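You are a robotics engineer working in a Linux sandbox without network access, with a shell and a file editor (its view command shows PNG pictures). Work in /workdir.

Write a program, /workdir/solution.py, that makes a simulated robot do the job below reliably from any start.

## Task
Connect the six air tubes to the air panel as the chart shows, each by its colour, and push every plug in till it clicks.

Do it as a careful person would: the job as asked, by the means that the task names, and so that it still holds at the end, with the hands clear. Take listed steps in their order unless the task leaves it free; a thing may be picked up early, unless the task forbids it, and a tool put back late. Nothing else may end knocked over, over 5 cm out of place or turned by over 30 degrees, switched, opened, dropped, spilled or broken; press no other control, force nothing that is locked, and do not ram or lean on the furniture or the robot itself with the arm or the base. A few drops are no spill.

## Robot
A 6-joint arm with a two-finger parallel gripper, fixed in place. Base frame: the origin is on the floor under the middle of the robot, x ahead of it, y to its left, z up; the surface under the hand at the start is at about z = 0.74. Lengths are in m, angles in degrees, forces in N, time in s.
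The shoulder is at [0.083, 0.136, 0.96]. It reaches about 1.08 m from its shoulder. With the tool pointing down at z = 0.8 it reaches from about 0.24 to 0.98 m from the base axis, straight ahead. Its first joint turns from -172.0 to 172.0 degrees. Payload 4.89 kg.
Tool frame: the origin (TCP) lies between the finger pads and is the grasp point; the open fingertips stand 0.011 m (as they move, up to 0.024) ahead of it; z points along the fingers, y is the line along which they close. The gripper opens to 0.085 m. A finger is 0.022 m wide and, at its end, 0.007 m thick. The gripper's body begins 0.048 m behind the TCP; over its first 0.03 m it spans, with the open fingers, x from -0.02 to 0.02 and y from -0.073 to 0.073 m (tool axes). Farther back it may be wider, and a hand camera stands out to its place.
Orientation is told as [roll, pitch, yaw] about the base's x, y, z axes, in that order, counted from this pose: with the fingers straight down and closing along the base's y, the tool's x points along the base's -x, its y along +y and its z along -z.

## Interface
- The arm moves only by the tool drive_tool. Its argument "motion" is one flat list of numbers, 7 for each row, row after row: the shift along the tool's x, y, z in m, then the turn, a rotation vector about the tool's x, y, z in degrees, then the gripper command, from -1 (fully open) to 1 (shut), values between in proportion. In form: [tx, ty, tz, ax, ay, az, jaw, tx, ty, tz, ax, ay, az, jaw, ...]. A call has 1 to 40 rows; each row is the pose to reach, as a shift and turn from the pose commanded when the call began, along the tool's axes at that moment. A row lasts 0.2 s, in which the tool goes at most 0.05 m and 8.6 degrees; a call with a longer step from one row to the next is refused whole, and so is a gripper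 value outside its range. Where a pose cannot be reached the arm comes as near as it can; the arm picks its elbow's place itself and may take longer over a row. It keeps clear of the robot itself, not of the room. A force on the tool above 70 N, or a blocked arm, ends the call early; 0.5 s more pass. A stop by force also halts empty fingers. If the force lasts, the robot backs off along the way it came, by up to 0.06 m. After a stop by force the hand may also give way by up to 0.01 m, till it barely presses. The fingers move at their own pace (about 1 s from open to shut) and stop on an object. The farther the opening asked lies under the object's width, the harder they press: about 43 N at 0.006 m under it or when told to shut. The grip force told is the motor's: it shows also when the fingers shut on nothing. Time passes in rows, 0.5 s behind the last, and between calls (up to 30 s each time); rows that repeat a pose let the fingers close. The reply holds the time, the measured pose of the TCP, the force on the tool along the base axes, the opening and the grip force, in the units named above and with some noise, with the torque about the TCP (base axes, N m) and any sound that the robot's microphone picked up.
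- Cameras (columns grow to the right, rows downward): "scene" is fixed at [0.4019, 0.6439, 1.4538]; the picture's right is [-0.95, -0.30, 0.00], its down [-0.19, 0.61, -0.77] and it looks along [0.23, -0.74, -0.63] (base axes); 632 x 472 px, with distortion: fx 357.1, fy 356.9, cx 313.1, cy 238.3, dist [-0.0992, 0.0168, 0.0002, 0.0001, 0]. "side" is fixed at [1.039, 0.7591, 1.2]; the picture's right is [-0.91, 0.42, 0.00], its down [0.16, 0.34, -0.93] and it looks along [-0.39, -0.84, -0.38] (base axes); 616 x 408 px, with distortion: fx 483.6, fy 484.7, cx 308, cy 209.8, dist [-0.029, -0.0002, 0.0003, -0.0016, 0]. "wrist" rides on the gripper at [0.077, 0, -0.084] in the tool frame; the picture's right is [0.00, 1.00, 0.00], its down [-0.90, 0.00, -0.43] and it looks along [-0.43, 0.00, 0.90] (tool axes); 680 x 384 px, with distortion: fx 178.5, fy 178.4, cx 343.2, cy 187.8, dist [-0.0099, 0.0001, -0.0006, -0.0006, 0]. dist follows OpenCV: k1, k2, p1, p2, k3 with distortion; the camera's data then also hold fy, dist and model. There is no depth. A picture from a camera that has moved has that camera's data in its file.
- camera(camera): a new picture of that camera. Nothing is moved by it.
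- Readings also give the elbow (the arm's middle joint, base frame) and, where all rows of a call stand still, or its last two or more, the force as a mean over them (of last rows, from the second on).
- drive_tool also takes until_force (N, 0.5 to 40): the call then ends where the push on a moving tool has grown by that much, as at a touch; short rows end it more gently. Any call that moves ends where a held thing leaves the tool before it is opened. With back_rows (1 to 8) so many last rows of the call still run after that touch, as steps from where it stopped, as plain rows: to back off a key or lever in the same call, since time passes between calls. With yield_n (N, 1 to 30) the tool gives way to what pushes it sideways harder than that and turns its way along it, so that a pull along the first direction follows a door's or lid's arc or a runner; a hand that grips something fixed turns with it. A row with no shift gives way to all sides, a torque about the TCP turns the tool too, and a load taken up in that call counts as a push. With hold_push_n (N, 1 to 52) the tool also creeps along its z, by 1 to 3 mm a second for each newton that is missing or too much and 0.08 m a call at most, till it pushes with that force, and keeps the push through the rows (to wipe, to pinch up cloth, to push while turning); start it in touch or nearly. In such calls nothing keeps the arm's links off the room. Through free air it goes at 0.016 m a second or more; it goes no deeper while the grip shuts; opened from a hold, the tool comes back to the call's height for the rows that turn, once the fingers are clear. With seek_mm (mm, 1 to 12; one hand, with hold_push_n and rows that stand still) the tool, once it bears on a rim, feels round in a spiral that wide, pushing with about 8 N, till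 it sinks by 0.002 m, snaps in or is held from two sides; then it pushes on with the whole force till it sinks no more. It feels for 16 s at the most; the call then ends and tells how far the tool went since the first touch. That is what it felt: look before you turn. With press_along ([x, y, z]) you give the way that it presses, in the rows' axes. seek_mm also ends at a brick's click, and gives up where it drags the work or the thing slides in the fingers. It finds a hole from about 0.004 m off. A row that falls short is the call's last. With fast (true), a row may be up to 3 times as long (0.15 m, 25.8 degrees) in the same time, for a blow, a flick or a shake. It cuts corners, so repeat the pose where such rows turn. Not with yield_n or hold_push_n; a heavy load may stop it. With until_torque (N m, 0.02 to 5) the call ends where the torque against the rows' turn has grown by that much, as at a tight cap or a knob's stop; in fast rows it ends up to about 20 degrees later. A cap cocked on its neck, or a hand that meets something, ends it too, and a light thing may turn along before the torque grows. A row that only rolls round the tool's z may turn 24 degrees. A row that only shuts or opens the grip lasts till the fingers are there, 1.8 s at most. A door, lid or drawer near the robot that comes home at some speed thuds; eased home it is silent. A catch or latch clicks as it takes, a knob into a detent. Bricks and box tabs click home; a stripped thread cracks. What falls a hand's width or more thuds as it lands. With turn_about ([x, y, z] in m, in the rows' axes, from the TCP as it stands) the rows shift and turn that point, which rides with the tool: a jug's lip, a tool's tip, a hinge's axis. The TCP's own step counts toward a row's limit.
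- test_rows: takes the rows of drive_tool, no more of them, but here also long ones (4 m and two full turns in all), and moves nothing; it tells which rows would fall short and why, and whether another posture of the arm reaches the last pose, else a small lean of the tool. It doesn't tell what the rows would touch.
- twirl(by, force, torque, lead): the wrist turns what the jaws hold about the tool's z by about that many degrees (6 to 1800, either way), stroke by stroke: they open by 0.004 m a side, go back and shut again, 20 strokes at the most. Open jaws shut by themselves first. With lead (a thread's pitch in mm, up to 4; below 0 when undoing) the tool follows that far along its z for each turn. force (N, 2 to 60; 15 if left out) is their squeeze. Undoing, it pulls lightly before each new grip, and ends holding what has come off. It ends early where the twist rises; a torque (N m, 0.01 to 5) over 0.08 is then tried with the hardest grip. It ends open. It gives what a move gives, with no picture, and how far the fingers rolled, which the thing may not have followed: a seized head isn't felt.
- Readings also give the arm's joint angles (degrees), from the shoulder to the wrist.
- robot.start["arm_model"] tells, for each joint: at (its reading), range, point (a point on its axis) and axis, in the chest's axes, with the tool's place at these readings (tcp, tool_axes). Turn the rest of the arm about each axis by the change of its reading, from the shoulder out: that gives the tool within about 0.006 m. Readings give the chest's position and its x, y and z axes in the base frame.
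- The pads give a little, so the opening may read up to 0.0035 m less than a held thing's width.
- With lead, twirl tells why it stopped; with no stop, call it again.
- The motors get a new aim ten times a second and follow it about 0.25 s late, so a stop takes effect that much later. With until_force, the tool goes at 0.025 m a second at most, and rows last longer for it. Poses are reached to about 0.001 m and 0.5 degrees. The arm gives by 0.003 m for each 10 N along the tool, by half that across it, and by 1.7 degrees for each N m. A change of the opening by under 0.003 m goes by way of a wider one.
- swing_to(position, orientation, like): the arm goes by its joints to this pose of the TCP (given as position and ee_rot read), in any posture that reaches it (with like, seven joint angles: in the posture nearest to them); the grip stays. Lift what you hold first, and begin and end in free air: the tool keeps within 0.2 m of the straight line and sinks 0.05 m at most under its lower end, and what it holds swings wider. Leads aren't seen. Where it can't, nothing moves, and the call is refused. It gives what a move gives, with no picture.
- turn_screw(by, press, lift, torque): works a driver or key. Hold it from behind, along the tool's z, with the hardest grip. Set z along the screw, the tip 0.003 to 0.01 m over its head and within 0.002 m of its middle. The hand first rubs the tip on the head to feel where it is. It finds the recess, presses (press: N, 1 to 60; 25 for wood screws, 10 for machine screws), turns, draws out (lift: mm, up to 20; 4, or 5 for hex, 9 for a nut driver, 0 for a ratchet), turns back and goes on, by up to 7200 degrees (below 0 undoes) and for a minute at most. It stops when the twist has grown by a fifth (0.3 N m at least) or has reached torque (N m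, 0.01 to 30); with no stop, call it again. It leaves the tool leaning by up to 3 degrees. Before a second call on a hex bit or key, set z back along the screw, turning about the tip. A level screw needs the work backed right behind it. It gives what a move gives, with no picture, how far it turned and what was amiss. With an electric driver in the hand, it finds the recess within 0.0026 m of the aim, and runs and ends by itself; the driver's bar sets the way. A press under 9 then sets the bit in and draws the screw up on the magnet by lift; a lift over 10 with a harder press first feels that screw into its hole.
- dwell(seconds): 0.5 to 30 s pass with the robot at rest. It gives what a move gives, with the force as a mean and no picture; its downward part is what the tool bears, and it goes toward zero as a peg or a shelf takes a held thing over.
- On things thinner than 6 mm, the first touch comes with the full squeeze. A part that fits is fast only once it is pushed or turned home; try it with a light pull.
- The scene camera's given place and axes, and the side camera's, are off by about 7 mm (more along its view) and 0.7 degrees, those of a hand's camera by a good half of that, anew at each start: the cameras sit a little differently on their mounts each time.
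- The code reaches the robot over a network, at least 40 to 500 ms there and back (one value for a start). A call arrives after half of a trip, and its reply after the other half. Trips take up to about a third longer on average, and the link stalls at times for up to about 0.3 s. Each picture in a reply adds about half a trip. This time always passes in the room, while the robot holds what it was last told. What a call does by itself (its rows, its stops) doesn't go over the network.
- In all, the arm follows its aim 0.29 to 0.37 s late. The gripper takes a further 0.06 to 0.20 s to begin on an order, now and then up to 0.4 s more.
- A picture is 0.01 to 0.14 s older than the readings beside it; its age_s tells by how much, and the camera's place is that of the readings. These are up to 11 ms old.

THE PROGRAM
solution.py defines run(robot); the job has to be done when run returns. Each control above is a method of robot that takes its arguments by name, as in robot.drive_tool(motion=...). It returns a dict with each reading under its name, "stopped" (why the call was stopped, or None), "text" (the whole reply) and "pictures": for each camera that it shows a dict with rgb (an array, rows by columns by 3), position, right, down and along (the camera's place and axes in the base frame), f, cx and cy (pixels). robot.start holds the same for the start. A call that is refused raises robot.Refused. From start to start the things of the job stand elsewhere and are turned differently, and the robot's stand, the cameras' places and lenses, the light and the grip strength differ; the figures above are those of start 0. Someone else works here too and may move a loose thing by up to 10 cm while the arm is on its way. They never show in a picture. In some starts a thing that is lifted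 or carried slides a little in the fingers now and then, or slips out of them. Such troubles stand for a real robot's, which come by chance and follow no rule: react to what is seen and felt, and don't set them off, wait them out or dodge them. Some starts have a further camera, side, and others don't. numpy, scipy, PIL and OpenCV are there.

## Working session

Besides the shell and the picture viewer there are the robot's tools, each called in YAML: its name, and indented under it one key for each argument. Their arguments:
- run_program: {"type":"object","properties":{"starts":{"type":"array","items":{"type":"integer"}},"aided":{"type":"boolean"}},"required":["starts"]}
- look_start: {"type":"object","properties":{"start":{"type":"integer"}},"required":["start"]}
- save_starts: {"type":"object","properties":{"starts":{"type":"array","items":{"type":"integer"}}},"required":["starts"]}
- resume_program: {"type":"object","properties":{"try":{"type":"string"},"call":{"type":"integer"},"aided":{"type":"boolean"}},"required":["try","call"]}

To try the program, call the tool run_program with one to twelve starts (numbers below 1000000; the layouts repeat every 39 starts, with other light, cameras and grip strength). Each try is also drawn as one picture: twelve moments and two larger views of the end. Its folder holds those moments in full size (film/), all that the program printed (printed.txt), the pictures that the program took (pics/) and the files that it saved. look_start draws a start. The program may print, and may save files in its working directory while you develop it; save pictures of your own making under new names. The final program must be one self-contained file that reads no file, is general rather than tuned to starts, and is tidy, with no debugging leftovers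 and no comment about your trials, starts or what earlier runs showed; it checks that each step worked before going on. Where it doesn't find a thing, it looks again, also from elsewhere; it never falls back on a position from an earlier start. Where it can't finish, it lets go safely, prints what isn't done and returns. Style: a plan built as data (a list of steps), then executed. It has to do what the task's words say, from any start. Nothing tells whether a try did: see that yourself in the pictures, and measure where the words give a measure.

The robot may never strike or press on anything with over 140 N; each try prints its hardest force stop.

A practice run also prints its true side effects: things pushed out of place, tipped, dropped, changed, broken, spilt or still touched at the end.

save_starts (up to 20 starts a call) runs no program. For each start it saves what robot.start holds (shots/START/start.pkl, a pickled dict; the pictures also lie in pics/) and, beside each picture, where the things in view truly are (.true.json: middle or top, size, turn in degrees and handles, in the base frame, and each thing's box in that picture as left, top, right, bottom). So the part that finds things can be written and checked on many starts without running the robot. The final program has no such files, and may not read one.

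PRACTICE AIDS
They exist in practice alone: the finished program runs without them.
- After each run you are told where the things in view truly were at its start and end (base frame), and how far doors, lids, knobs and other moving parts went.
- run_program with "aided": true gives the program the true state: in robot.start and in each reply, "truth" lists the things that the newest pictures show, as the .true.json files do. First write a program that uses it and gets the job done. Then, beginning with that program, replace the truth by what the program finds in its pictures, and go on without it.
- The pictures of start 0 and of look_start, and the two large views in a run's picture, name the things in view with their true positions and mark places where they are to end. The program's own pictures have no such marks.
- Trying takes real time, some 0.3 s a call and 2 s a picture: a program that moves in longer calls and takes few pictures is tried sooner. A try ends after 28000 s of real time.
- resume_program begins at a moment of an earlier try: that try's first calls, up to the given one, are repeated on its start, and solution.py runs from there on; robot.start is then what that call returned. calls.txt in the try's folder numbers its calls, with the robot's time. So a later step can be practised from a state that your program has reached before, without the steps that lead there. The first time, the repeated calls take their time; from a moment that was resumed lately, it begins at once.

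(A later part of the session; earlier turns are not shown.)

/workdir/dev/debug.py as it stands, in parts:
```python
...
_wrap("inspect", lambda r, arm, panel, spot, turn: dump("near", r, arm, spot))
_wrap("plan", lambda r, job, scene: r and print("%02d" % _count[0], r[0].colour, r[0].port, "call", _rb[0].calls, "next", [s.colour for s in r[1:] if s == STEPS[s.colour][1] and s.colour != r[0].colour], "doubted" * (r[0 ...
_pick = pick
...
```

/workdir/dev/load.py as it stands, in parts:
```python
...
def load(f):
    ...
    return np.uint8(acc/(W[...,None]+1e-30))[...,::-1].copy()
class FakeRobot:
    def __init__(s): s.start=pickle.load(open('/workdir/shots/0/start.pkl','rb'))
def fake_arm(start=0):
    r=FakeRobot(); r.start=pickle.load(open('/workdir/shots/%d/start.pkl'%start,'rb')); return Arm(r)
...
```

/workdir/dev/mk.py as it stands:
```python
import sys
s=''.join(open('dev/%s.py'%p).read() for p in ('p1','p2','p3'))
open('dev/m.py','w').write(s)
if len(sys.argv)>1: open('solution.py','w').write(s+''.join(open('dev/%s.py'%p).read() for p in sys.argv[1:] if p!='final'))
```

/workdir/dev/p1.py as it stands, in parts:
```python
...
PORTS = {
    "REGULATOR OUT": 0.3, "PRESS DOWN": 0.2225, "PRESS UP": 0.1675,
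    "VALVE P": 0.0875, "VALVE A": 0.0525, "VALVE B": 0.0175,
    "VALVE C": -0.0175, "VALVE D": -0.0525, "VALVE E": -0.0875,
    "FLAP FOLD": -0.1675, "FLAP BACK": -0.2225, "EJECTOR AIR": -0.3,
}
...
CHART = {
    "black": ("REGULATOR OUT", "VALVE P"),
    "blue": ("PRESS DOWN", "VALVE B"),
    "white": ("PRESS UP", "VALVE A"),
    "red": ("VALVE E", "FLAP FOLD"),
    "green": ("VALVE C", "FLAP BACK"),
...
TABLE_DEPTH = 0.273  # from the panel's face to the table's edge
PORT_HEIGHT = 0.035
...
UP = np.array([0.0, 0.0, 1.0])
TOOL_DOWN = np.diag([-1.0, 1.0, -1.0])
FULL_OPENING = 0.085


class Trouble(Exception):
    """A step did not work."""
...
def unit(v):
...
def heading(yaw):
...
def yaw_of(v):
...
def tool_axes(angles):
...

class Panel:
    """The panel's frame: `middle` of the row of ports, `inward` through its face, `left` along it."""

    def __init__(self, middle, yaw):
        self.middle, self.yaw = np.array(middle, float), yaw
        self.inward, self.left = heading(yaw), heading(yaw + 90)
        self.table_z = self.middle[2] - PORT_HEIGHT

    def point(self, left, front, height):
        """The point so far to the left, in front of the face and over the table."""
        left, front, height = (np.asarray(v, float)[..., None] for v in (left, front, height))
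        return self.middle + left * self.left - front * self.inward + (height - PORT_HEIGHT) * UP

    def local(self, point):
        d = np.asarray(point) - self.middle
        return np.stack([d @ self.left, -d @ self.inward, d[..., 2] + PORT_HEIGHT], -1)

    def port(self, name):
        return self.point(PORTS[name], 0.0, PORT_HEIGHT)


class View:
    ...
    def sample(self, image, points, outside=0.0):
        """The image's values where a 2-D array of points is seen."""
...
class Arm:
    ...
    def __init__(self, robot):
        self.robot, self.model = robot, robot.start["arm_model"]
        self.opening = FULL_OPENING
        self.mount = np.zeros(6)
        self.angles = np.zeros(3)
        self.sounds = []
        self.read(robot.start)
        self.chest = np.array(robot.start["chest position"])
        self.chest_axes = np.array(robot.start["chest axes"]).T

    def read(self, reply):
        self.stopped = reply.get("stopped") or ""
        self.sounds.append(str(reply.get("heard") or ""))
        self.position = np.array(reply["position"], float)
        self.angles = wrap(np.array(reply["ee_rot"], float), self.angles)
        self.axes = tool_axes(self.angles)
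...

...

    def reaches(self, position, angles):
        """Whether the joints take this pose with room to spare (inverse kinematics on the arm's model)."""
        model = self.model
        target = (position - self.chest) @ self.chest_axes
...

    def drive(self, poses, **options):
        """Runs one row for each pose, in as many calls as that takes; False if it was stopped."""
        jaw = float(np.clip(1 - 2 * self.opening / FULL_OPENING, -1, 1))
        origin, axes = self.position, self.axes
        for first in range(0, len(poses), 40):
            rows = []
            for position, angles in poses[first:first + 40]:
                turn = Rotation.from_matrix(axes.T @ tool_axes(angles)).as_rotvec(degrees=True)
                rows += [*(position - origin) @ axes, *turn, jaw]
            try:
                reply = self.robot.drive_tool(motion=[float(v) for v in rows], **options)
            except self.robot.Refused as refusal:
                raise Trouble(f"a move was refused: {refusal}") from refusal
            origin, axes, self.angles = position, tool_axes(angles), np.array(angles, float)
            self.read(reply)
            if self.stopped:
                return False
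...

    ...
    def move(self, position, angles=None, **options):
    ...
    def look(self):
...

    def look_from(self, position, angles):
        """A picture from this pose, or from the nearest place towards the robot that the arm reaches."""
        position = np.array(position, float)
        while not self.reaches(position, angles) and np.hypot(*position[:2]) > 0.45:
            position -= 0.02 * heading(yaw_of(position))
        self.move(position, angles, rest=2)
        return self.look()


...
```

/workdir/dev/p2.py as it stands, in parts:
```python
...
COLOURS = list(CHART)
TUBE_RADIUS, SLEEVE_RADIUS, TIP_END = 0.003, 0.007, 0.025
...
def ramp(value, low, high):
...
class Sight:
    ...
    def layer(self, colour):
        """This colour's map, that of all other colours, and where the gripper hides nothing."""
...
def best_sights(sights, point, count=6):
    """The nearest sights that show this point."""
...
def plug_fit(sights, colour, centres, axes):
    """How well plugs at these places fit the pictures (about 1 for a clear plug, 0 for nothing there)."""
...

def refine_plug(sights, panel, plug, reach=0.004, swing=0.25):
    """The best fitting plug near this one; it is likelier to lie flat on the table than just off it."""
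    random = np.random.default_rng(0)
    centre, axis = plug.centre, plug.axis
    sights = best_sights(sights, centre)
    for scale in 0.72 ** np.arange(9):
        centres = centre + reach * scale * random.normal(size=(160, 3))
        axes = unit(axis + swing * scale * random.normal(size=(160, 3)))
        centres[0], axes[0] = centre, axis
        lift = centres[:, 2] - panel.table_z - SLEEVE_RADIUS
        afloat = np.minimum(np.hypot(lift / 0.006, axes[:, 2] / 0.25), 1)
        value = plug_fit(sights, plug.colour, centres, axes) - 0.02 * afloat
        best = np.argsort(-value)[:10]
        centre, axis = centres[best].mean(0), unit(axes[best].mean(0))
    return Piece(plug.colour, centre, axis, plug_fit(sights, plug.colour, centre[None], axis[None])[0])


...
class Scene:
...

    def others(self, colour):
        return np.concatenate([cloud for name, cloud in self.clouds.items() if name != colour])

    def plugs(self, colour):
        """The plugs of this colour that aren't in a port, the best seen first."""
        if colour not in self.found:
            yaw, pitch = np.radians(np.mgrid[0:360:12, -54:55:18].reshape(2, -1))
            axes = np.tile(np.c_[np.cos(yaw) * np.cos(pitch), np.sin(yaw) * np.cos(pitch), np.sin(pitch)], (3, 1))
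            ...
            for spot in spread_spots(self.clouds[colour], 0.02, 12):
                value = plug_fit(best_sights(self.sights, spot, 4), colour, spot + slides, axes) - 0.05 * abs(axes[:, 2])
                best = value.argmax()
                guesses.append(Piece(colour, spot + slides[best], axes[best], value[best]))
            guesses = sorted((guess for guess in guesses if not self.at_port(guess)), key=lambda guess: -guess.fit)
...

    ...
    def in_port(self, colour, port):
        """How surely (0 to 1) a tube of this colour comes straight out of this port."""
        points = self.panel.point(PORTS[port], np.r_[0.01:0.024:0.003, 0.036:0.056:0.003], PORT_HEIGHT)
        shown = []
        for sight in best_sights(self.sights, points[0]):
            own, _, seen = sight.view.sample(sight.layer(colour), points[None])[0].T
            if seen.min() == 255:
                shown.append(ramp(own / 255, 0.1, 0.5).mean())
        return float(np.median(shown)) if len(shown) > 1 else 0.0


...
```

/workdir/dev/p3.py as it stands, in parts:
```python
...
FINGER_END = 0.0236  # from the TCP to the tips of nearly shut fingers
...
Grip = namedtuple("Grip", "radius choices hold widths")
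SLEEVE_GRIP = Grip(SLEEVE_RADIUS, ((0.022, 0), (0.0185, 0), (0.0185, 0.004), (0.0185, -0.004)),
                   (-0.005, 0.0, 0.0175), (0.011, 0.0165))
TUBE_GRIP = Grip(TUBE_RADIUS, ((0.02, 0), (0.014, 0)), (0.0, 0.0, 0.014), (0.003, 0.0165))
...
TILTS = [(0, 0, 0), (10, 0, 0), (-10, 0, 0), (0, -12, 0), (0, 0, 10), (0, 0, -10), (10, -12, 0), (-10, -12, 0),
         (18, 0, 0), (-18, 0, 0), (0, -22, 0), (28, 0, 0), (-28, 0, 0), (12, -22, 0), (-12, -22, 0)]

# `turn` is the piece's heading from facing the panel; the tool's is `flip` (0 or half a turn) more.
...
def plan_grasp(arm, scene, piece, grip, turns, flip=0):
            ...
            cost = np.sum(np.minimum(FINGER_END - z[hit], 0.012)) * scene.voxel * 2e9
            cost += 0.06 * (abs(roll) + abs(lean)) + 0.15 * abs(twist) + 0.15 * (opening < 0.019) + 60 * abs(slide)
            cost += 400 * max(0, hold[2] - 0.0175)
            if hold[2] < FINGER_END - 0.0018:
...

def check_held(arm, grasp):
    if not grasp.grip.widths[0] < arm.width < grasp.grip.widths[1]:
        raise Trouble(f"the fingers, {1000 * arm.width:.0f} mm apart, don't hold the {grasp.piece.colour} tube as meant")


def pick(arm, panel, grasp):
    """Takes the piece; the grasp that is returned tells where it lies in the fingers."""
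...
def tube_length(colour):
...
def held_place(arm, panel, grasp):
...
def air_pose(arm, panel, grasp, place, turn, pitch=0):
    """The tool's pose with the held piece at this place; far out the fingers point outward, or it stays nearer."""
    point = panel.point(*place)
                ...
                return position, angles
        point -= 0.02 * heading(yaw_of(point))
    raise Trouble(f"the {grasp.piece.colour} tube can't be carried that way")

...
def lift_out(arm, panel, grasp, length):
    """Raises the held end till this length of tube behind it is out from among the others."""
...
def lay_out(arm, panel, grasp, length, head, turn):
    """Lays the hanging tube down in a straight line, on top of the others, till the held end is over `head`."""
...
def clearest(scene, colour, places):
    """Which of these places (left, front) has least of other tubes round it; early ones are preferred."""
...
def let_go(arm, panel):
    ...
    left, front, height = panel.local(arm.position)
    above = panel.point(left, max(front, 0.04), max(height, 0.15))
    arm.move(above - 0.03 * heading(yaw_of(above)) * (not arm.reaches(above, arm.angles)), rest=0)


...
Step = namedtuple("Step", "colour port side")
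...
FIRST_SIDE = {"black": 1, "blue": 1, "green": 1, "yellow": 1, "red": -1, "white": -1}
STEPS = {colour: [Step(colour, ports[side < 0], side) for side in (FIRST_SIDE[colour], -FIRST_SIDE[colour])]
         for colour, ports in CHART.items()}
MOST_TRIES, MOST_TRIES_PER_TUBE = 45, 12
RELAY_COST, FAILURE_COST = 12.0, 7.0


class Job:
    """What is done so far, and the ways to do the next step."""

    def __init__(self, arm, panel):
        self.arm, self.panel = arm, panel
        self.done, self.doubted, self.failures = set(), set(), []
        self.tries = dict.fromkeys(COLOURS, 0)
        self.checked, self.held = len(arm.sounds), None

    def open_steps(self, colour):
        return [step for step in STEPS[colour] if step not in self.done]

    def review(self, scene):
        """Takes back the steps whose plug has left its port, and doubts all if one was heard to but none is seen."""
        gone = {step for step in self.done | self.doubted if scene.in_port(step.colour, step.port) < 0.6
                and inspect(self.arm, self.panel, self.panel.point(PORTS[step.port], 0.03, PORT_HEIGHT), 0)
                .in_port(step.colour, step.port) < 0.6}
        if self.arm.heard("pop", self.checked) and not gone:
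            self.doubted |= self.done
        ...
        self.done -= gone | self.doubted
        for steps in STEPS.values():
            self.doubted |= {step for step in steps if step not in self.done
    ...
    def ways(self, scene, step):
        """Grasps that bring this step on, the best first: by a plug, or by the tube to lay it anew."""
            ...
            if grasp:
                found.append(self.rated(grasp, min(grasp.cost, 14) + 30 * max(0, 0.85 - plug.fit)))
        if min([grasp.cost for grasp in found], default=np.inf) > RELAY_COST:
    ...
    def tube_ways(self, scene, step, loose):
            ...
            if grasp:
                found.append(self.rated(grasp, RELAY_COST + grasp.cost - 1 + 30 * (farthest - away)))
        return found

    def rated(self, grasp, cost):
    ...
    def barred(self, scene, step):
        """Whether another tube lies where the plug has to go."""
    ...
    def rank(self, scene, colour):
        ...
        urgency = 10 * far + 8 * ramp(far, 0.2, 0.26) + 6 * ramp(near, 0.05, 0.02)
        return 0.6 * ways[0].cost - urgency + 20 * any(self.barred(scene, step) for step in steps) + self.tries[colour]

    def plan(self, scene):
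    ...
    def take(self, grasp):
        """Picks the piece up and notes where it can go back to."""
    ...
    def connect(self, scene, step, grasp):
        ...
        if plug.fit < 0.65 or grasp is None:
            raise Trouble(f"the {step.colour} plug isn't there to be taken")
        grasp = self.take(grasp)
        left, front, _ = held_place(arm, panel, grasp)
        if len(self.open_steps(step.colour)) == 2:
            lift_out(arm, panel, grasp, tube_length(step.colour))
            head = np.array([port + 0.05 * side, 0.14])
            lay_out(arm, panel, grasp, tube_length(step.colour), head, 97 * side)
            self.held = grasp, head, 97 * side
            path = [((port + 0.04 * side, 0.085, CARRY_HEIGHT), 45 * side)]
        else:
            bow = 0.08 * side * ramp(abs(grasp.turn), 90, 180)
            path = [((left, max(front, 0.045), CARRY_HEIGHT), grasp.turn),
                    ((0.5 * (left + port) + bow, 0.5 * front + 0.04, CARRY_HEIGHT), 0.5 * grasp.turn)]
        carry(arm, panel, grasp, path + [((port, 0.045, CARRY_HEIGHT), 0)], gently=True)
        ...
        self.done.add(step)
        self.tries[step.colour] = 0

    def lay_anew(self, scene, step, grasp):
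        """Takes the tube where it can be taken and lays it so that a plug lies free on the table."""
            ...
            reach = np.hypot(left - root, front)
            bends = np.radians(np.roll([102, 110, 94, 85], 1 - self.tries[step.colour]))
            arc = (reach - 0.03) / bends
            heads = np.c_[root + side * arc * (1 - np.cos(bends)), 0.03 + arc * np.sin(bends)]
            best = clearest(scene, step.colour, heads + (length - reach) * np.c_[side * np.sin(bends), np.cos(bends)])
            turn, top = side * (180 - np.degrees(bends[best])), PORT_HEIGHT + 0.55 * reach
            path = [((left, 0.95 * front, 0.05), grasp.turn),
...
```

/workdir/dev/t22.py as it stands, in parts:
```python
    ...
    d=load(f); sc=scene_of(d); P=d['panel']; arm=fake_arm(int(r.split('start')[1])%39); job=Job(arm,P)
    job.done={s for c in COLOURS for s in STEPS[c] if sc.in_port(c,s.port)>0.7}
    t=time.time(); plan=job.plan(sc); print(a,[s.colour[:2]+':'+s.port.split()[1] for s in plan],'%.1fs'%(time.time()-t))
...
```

View /workdir/view/a.png

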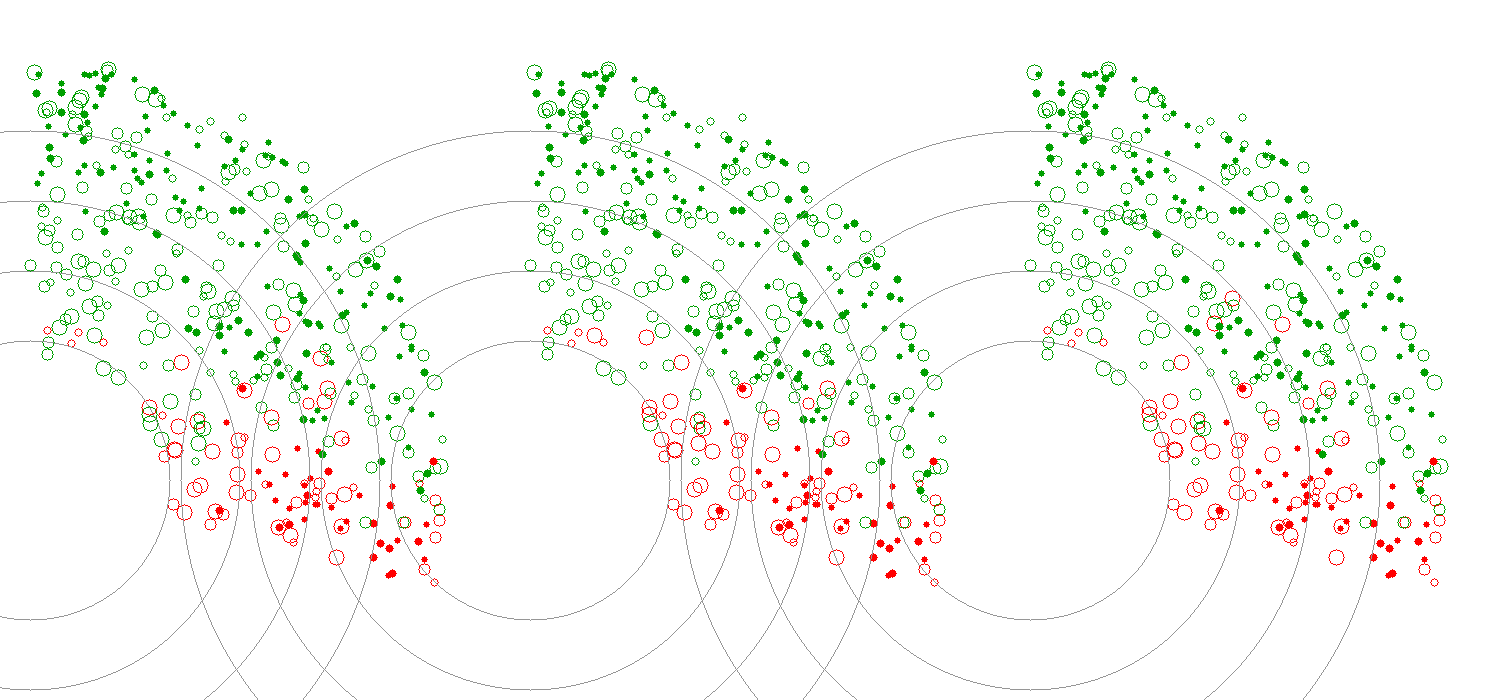

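```bash
cd /workdir
python3 - <<'E'
import re
def sub(path, old, new, count=1):
    s=open(path).read()
    assert s.count(old)>=1, (path, old)
    assert count!=1 or s.count(old)==1, (path, old, s.count(old))
    open(path,'w').write(s.replace(old,new))
p='dev/p1.py'
sub(p,'''FULL_OPENING = 0.085
''','''FULL_OPENING = 0.085
BODY_X = 0.28  # with the tool less far ahead than this, the arm may meet the robot's body
''')
sub(p,'''class Panel:
''','''def handier(point):
    """The point shifted a little, on its level, towards where the arm moves most freely."""
    hub = 0.55 * heading(np.clip(yaw_of(point), -55, 55)) + point[2] * UP
    return point + 0.02 * (hub - point) / max(np.linalg.norm(hub - point), 0.02)


class Panel:
''')
sub(p,'''        self.sounds = []
''','''        self.sounds, self.tested = [], {}
''')
sub(p,'''        self.stopped = reply.get("stopped") or ""
''','''        self.stopped = reply.get("stopped") or "out of reach" * ("out of reach" in reply["text"])
''')
sub(p,'''    def reaches(self, position, angles):
        """Whether the joints take this pose with room to spare (inverse kinematics on the arm's model)."""
''','''    def rows(self, poses, origin, axes):
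        """The poses as rows of a call that begins with the tool at `origin`, with these axes."""
        jaw, rows = np.clip(1 - 2 * self.opening / FULL_OPENING, -1, 1), []
        for position, angles in poses:
            turn = Rotation.from_matrix(axes.T @ tool_axes(angles)).as_rotvec(degrees=True)
            rows += [*(position - origin) @ axes, *turn, jaw]
        return [float(v) for v in rows]

    def reaches(self, position, angles):
        """Whether the arm can take this pose."""
        if not self.joints_allow(position, angles):
            return False
        if position[0] > BODY_X:
            return True
        key = (*np.rint(position / 0.008), *np.rint(np.divide(angles, 5)))
        if key not in self.tested:
            way = [(self.position + share * (position - self.position), self.angles + share * (angles - self.angles))
                   for share in (0.25, 0.5, 0.75, 1)]
            reply = self.robot.test_rows(motion=self.rows(way, self.position, self.axes))
            self.tested[key] = "fall short" not in reply["text"]
        return self.tested[key]

    def joints_allow(self, position, angles):
        """Whether the joints take this pose with room to spare (inverse kinematics on the arm's model)."""
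''')
sub(p,'''        jaw = float(np.clip(1 - 2 * self.opening / FULL_OPENING, -1, 1))
        origin, axes = self.position, self.axes
        for first in range(0, len(poses), 40):
            rows = []
            for position, angles in poses[first:first + 40]:
                turn = Rotation.from_matrix(axes.T @ tool_axes(angles)).as_rotvec(degrees=True)
                rows += [*(position - origin) @ axes, *turn, jaw]
            try:
                reply = self.robot.drive_tool(motion=[float(v) for v in rows], **options)
            except self.robot.Refused as refusal:
                raise Trouble(f"a move was refused: {refusal}") from refusal
            origin, axes, self.angles = position, tool_axes(angles), np.array(angles, float)
            self.read(reply)
''','''        origin, axes = self.position, self.axes
        for first in range(0, len(poses), 40):
            part = poses[first:first + 40]
            try:
                reply = self.robot.drive_tool(motion=self.rows(part, origin, axes), **options)
            except self.robot.Refused as refusal:
                raise Trouble(f"a move was refused: {refusal}") from refusal
            origin, self.angles = part[-1][0], np.array(part[-1][1], float)
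            axes = tool_axes(self.angles)
            self.read(reply)
''')
sub(p,'''    def look_from(self, position, angles):
        """A picture from this pose, or from the nearest place towards the robot that the arm reaches."""
        position = np.array(position, float)
        while not self.reaches(position, angles) and np.hypot(*position[:2]) > 0.45:
            position -= 0.02 * heading(yaw_of(position))
        self.move(position, angles, rest=2)
        return self.look()
''','''    def within_reach(self, position, angles):
        """This place, or the nearest on its level at which the arm can hold the tool at these angles."""
        place = position
        for _ in range(20):
            if self.reaches(place, angles):
                return place
            place = handier(place)
        return position

    def look_from(self, position, angles):
        self.move(self.within_reach(position, angles), angles, rest=2)
        return self.look()
''')
p='dev/p2.py'
sub(p,'''def refine_plug(sights, panel, plug, reach=0.004, swing=0.25):
    """The best fitting plug near this one; it is likelier to lie flat on the table than just off it."""
    random = np.random.default_rng(0)
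    centre, axis = plug.centre, plug.axis
    sights = best_sights(sights, centre)
    for scale in 0.72 ** np.arange(9):
        centres = centre + reach * scale * random.normal(size=(160, 3))
        axes = unit(axis + swing * scale * random.normal(size=(160, 3)))
        centres[0], axes[0] = centre, axis
        lift = centres[:, 2] - panel.table_z - SLEEVE_RADIUS
        afloat = np.minimum(np.hypot(lift / 0.006, axes[:, 2] / 0.25), 1)
        value = plug_fit(sights, plug.colour, centres, axes) - 0.02 * afloat
        best = np.argsort(-value)[:10]
''','''def unlikely(panel, centres, axes):
    """What to take off the fit of these plugs: a little if they don't lie flat, much if they cut into the table."""
    afloat = np.hypot((centres[:, 2] - panel.table_z - SLEEVE_RADIUS) / 0.006, axes[:, 2] / 0.25)
    sunk = 0.0
    for along, radius in ((TIP_END, 0.003), (0.013, SLEEVE_RADIUS), (-0.013, SLEEVE_RADIUS), (-0.03, TUBE_RADIUS)):
        _, front, height = panel.local(centres + along * axes).T
        sunk = np.maximum(sunk, (radius - height) * (front < TABLE_DEPTH - 0.006))
    return 0.02 * np.minimum(afloat, 1) + 0.4 * ramp(sunk, 0.0015, 0.012)


def refine_plug(sights, panel, plug, reach=0.004, swing=0.25):
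    """The best fitting plug near this one."""
    random = np.random.default_rng(0)
    centre, axis = plug.centre, plug.axis
    sights = best_sights(sights, centre)
    for scale in 0.72 ** np.arange(9):
        centres = centre + reach * scale * random.normal(size=(160, 3))
        axes = unit(axis + swing * scale * random.normal(size=(160, 3)))
        centres[0], axes[0] = centre, axis
        value = plug_fit(sights, plug.colour, centres, axes) - unlikely(panel, centres, axes)
        best = np.argsort(-value)[:10]
''')
sub(p,'''                value = plug_fit(best_sights(self.sights, spot, 4), colour, spot + slides, axes) - 0.05 * abs(axes[:, 2])
''','''                value = plug_fit(best_sights(self.sights, spot, 4), colour, spot + slides, axes)
                value -= 0.05 * abs(axes[:, 2]) + 0.5 * unlikely(self.panel, spot + slides, axes)
''')
sub(p,'''    def others(self, colour):
        return np.concatenate([cloud for name, cloud in self.clouds.items() if name != colour])
''','''    def others(self, colour):
        """All other tubes; the dark side of the table top, which looks like a black one, is left out."""
        clouds = dict(self.clouds)
        _, front, height = self.panel.local(clouds["black"]).T
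        clouds["black"] = clouds["black"][(abs(front - TABLE_DEPTH - 0.004) > 0.012) | (height > 0.016)]
        return np.concatenate([cloud for name, cloud in clouds.items() if name != colour])
''')
sub(p,'''        """How surely (0 to 1) a tube of this colour comes straight out of this port."""
        points = self.panel.point(PORTS[port], np.r_[0.01:0.024:0.003, 0.036:0.056:0.003], PORT_HEIGHT)
        shown = []
        for sight in best_sights(self.sights, points[0]):
            own, _, seen = sight.view.sample(sight.layer(colour), points[None])[0].T
            if seen.min() == 255:
                shown.append(ramp(own / 255, 0.1, 0.5).mean())
        return float(np.median(shown)) if len(shown) > 1 else 0.0
''','''        """How surely (0 to 1) a tube of this colour comes out of this port, straight or drooping a little."""
        front = np.r_[0.01:0.024:0.003, 0.036:0.056:0.003]
        aside, down = np.array(list(product((-0.06, 0, 0.06), (0, 0.06, 0.12)))).T[..., None] * front
        points = self.panel.point(PORTS[port] + aside, front, PORT_HEIGHT - down)
        shown = []
        for sight in best_sights(self.sights, points[0, 0]):
            own, _, seen = np.moveaxis(sight.view.sample(sight.layer(colour), points), -1, 0)
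            if seen.min() == 255:
                shown.append(ramp(own / 255, 0.1, 0.5).mean(1))
        return float(np.median(shown, axis=0).max()) if len(shown) > 1 else 0.0
''')
p='dev/p3.py'
sub(p,'''SLEEVE_GRIP = Grip(SLEEVE_RADIUS, ((0.022, 0), (0.0185, 0), (0.0185, 0.004), (0.0185, -0.004)),
''','''SLEEVE_GRIP = Grip(SLEEVE_RADIUS, ((0.022, 0), (0.0185, 0), (0.0185, 0.004), (0.0185, -0.004), (0.0185, 0.009)),
''')
sub(p,'''         (18, 0, 0), (-18, 0, 0), (0, -22, 0), (28, 0, 0), (-28, 0, 0), (12, -22, 0), (-12, -22, 0)]
''','''         (18, 0, 0), (-18, 0, 0), (0, -22, 0), (28, 0, 0), (-28, 0, 0), (12, -22, 0), (-12, -22, 0),
         (0, 0, 20), (0, 0, -20)]
''')
sub(p,'''0.15 * (opening < 0.019) + 60 * abs(slide)
''','''0.15 * (opening < 0.019) + 600 * slide ** 2 / 0.02
''')
sub(p,'''    check_held(arm, grasp)
    return grasp._replace(hold=grasp.hold + short * (1, 0, 1) + (0, 0, 0.001))
''','''    check_held(arm, grasp)
    hold = grasp.hold + short * (1, 0, 1) + (0, 0, 0.001)
    if grasp.grip is SLEEVE_GRIP and hold[2] > FINGER_END:
        raise Trouble(f"the fingers don't get round the {grasp.piece.colour} plug")
    return grasp._replace(hold=hold)
''')
sub(p,'''        point -= 0.02 * heading(yaw_of(point))
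''','''        point = handier(point)
''')
sub(p,'''far out the fingers point outward, or it stays nearer."""''','''far out the fingers point outward, or it stays handier."""''')
sub(p,'''    above = panel.point(left, max(front, 0.04), max(height, 0.15))
    arm.move(above - 0.03 * heading(yaw_of(above)) * (not arm.reaches(above, arm.angles)), rest=0)
''','''    arm.move(arm.within_reach(panel.point(left, max(front, 0.04), max(height, 0.15)), arm.angles), rest=0)
''')
sub(p,'''STEPS = {colour: [Step(colour, ports[side < 0], side) for side in (FIRST_SIDE[colour], -FIRST_SIDE[colour])]
         for colour, ports in CHART.items()}
MOST_TRIES, MOST_TRIES_PER_TUBE = 45, 12
RELAY_COST, FAILURE_COST = 12.0, 7.0

''','''MOST_TRIES, MOST_TRIES_PER_TUBE = 45, 12
RELAY_COST, FAILURE_COST, CROWDED = 12.0, 7.0, 14.0


def tail_left(colour, side):
    """Where along the panel a tube's free plug comes to lie when the other is in the port at this side."""
    return PORTS[CHART[colour][side < 0]] - side * (tube_length(colour) - 0.105)


def can_take(arm, panel, left, front, turn):
    """Whether the tool comes straight down on a plug that lies on the table here."""
    return arm.reaches(panel.point(left, front, 0.025), np.array([0, 0, panel.yaw + turn]))


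def tube_steps(arm, panel, colour):
    """A tube's two steps; it starts at the right if its tail would otherwise lie too near the robot."""
    side = FIRST_SIDE[colour]
    if side > 0 and not all(can_take(arm, panel, tail_left(colour, side) - 0.02, front, -90) for front in (0.07, 0.22)):
        side = -1
    return [Step(colour, CHART[colour][s < 0], s) for s in (side, -side)]

''')
sub(p,'''        self.done, self.doubted, self.failures = set(), set(), []
        self.tries = dict.fromkeys(COLOURS, 0)
''','''        self.steps = {colour: tube_steps(arm, panel, colour) for colour in COLOURS}
        self.done, self.doubted, self.failures = set(), set(), []
        self.tries, self.relays = dict.fromkeys(COLOURS, 0), dict.fromkeys(COLOURS, 0)
''')
sub(p,'for step in STEPS[colour] if','for step in self.steps[colour] if')
sub(p,'for steps in STEPS.values():','for steps in self.steps.values():')
sub(p,'min(grasp.cost, 14) + 30','min(grasp.cost, CROWDED) + 30')
sub(p,'''                found.append(self.rated(grasp, RELAY_COST + grasp.cost - 1 + 30 * (farthest - away)))
''','''                cost = RELAY_COST - 1 + 3 * self.relays[step.colour] + grasp.cost + 30 * (farthest - away)
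                found.append(self.rated(grasp, cost))
''')
sub(p,'''        return 0.6 * ways[0].cost - urgency + 20 * any(self.barred(scene, step) for step in steps) + self.tries[colour]
''','''        delay = 20 * any(self.barred(scene, step) for step in steps) + self.tries[colour]
        return 0.6 * ways[0].cost - urgency + delay + 0.4 * list(FIRST_SIDE).index(colour)
''')
sub(p,'''            raise Trouble(f"the {step.colour} plug isn't there to be taken")
        grasp = self.take(grasp)
        left, front, _ = held_place(arm, panel, grasp)
        if len(self.open_steps(step.colour)) == 2:
            lift_out(arm, panel, grasp, tube_length(step.colour))
            head = np.array([port + 0.05 * side, 0.14])
            lay_out(arm, panel, grasp, tube_length(step.colour), head, 97 * side)
            self.held = grasp, head, 97 * side
''','''            raise Trouble(f"the {step.colour} plug isn't there to be taken")
        if grasp.cost > CROWDED + 5 * (self.tries[step.colour] - 1):
            raise Trouble(f"other tubes crowd the {step.colour} plug")
        grasp = self.take(grasp)
        left, front, _ = held_place(arm, panel, grasp)
        if len(self.open_steps(step.colour)) == 2:
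            length, head = tube_length(step.colour), np.array([port + 0.05 * side, 0.14])
            tails = [(tail_left(step.colour, side), lane) for lane in (0.088, 0.07, 0.105, 0.055, 0.12, 0.135)]
            slant = np.degrees((head[1] - tails[clearest(scene, step.colour, tails)][1]) / (length - 0.03))
            lift_out(arm, panel, grasp, length)
            lay_out(arm, panel, grasp, length, head, (90 + slant) * side)
            self.held = grasp, head, 90 * side
''')
sub(p,'''        self.tries[step.colour] = 0

''','''        self.tries[step.colour] = self.relays[step.colour] = 0

''')
sub(p,'''        grasp = self.take(grasp)
        left, front, _ = held_place(arm, panel, grasp)
        if len(self.open_steps(step.colour)) == 2:
            middle = np.median(scene.clouds[step.colour], axis=0)
            behind = min(length, 0.5 * length + np.linalg.norm(grasp.piece.centre - middle))
            ends = np.array(list(product((-0.35, -0.39, -0.27), (0.13, 0.1, 0.16, 0.19))))
''','''        self.relays[step.colour] += 1
        grasp = self.take(grasp)
        left, front, _ = held_place(arm, panel, grasp)
        if len(self.open_steps(step.colour)) == 2:
            middle = np.median(scene.clouds[step.colour], axis=0)
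            behind = min(length, 0.5 * length + np.linalg.norm(grasp.piece.centre - middle))
            ends = product((-0.35, -0.39, -0.27, -0.19), (0.13, 0.1, 0.16, 0.19))
            ends = np.array([end for end in ends if can_take(arm, panel, *end, -90)] + [(-0.1, 0.13)])
''')
sub(p,'''            bends = np.radians(np.roll([102, 110, 94, 85], 1 - self.tries[step.colour]))
            arc = (reach - 0.03) / bends
            heads = np.c_[root + side * arc * (1 - np.cos(bends)), 0.03 + arc * np.sin(bends)]
            best = clearest(scene, step.colour, heads + (length - reach) * np.c_[side * np.sin(bends), np.cos(bends)])
''','''            to_plug = [np.linalg.norm(plug.centre - grasp.piece.centre) for plug in scene.plugs(step.colour)]
            held = max([reach] + [length - gap for gap in to_plug if gap < 0.12]) - 0.03
            bends = np.radians(np.roll([102, 110, 94, 85], 1 - self.relays[step.colour]))
            radius = np.minimum(held / bends, 0.12)
            onward = np.c_[side * np.sin(bends), np.cos(bends)]
            heads = np.c_[root + side * radius * (1 - np.cos(bends)), 0.03 + radius * np.sin(bends)]
            heads += (held - radius * bends)[:, None] * onward
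            best = clearest(scene, step.colour, heads + (length - 0.03 - held) * onward)
''')
sub('dev/debug.py','s == STEPS[s.colour][1]','s == job.steps[s.colour][1]')
sub('dev/load.py','''class FakeRobot:
''','''class FakeRobot:
    def test_rows(s,motion): return {'text':'ok'}
''')
sub('dev/t22.py','for s in STEPS[c]','for s in job.steps[c]')
E
python3 dev/mk.py debug; python3 dev/t25.py 013_start0 013_start1 013_start10 013_start3; python3 dev/t22.py 013_start0:0 013_start0:2 013_start0:3 013_start3:3; python3 dev/near.py 013_start0:6:white 013_start0:8:white 013_start3:31:white
```

```text
013_start0 bl:1.00 bl:1.00 bl:1.00 bl:1.00 wh:0.94 wh:0.92 re:1.00 re:1.00 gr:1.00 gr:1.00 ye:1.00 ye:1.00
013_start1 bl:1.00 bl:1.00 bl:1.00 bl:1.00 wh:0.93 wh:0.81 re:1.00 re:1.00 gr:1.00 gr:1.00 ye:1.00 ye:1.00
013_start10 bl:1.00 bl:1.00 bl:1.00 bl:1.00 wh:1.00 wh:0.92 re:1.00 re:1.00 gr:1.00 gr:1.00 ye:1.00 ye:1.00
013_start3 bl:1.00 bl:1.00 bl:1.00 bl:1.00 wh:1.00 wh:1.00 re:1.00 re:1.00 gr:1.00 gr:1.00 ye:1.00 ye:0.00
013_start0:0 ['bl:OUT', 'bl:P', 'wh:A', 'wh:UP', 'bl:DOWN', 'bl:B', 'ye:D', 'ye:AIR', 'gr:C', 'gr:BACK', 're:FOLD', 're:E'] 1.9s
   black rank -7.9 [('P', '0.0', '[327.5 227.6   6.1]', 89, '[0. 0.]'), ('P', '0.0', '[-109.5  238.3    6.6]', -91, '[0. 0.]')]
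   blue rank -4.7 [('P', '0.2', '[-197.9  137.2    6.7]', -111, '[ 0.  -3.6]'), ('P', '1.6', '[216.7  32.    6.3]', 81, '[-10.   0.]')]
   white rank -5.0 [('P', '0.0', '[-289.7   96.7    8.9]', -116, '[0.  3.3]')]
   red rank 14.7 [('P', '0.0', '[201.   90.7   6.1]', 99, '[0. 0.]')]
   green rank -0.4 [('P', '0.0', '[367.  116.    6.1]', 89, '[0. 0.]'), ('P', '7.5', '[-62.2 111.2   6.1]', -90, '[10.  0.]')]
   yellow rank -0.6 [('P', '0.0', '[213.  174.8   5.9]', 93, '[0. 0.]'), ('P', '0.0', '[-259.1  155.     6.2]', -87, '[0. 0.]')]
013_start0:2 ['bl:DOWN', 'bl:B', 'wh:A', 'wh:UP', 'ye:D', 'ye:AIR', 'gr:C', 'gr:BACK', 're:FOLD', 're:E'] 1.5s
   blue rank -5.3 [('P', '0.1', '[-196.2  136.5    6.8]', -108, '[ 0.  -3.9]'), ('P', '1.6', '[218.8  31.3   6.7]', 81, '[-10.   0.]')]
   white rank -5.0 [('P', '0.0', '[-288.    96.6   10.1]', -117, '[0.  2.7]')]
   red rank 14.7 [('P', '0.0', '[201.3  89.8   6.6]', 100, '[0. 0.]')]
   green rank -0.4 [('P', '0.0', '[366.9 116.1   6.4]', 90, '[0. 0.]'), ('P', '9.3', '[-62.4 111.    6.4]', -91, '[10.  0.]')]
   yellow rank -0.6 [('P', '0.0', '[-258.6  154.9    6.5]', -86, '[0. 0.]'), ('P', '14.0', '[212.7 175.    5.7]', 93, '[0. 0.]')]
013_start0:3 ['wh:UP', 'bl:DOWN', 'bl:B', 're:FOLD', 're:E', 'gr:C', 'gr:BACK', 'ye:D', 'ye:AIR'] 0.0s
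   blue rank -5.3 [('P', '0.0', '[-196.4  136.9    6.4]', -108, '[0. 0.]'), ('P', '1.6', '[218.8  31.1   6.7]', 80, '[-10.   0.]')]
   white rank -100.0 [('P', '1.7', '[209.  295.2  -5.3]', 131, '[-28.   15.8]')]
   red rank -5.3 [('P', '0.0', '[201.2  89.9   6.4]', 100, '[0. 0.]')]
   green rank -0.4 [('P', '0.0', '[366.7 116.6   5.9]', 90, '[0. 0.]'), ('P', '8.3', '[-62.3 110.7   6. ]', -92, '[10.  0.]')]
   yellow rank -0.6 [('P', '0.0', '[-259.1  155.1    6.3]', -87, '[0. 0.]'), ('P', '16.6', '[212.7 176.5   5.6]', 90, '[-10.   0.]')]
013_start3:3 ['bl:B', 'wh:A', 'wh:UP', 're:FOLD', 're:E', 'gr:C', 'gr:BACK', 'ye:D', 'ye:AIR'] 0.0s
   blue rank -100.0 [('P', '4.8', '[-114.3   83.2    7.2]', -66, '[-10.   0.]')]
   white rank 1.2 [('P', '0.0', '[47.2 55.2  8.3]', 93, '[ 0.  -5.5]'), ('P', '0.0', '[-294.7   77.8    7. ]', -96, '[0. 0.]')]
   red rank 6.8 [('P', '10.8', '[-112.3  102.8    6.4]', -87, '[10.  0.]'), ('P', '17.6', '[192.7 101.2   6.5]', 90, '[10.  -3.8]')]
   green rank 0.4 [('P', '1.9', '[302.1 144.7   5.9]', 91, '[0. 0.]'), ('P', '3.7', '[-126.9  142.     6. ]', -88, '[-10.   0.]')]
   yellow rank -0.4 [('P', '0.0', '[-221.3  157.8    5.9]', -93, '[0. 0.]'), ('P', '0.0', '[247.4 103.2   5.6]', 81, '[0. 0.]')]
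013_start0:6:white survey [-288.    96.6   10.1] 2.7 0.96 near [-288.7   95.7    7.9] 6.1 1.04 start fit 0.95
013_start0:8:white survey [209.  295.2  -5.3] 15.8 1.09 near [209.1 295.2  -5.2] 15.5 1.12 start fit 1.10
013_start3:31:white survey [283.2 206.2  12.8] -8.1 0.86 near [284.9 203.8   7.4] -0.5 0.89 start fit 0.77
```

```bash
cd /workdir; python3 - <<'E'
def sub(path, old, new):
    s=open(path).read()
    assert s.count(old)==1, (path, old, s.count(old))
    open(path,'w').write(s.replace(old,new))
p='dev/p3.py'
sub(p,'''SLEEVE_GRIP = Grip(SLEEVE_RADIUS, ((0.022, 0), (0.0185, 0), (0.0185, 0.004), (0.0185, -0.004), (0.0185, 0.009)),
''','''SLEEVE_GRIP = Grip(SLEEVE_RADIUS, ((0.022, 0), *product([0.0185], (0, 0.004, -0.004, 0.009, -0.009))),
''')
sub(p,'600 * slide ** 2 / 0.02','(slide / 0.006) ** 2')
E
python3 dev/mk.py debug; python3 -m pyflakes dev/m.py 2>&1 | head; python3 dev/t22.py 013_start3:1 2>&1 | head -3; free -m
```

```text
python3.13: No module named pyflakes
013_start3:1 ['bl:P', 'bl:DOWN', 'bl:B', 'wh:A', 'wh:UP', 're:FOLD', 're:E', 'gr:C', 'gr:BACK', 'ye:D', 'ye:AIR'] 0.0s
   black rank -100.0 [('P', '4.7', '[-50.1  89.5   5.7]', -72, '[-10.   0.]'), ('P', '6.3', '[224.2 132.3  28.2]', -104, '[  0.  -12.4]')]
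   blue rank -5.1 [('P', '1.6', '[244.4  37.1   6.3]', 93, '[-10.   0.]')]
               total        used        free      shared  buff/cache   available
Mem:            3984         382        3494          13         337        3602
Swap:              0           0           0
```

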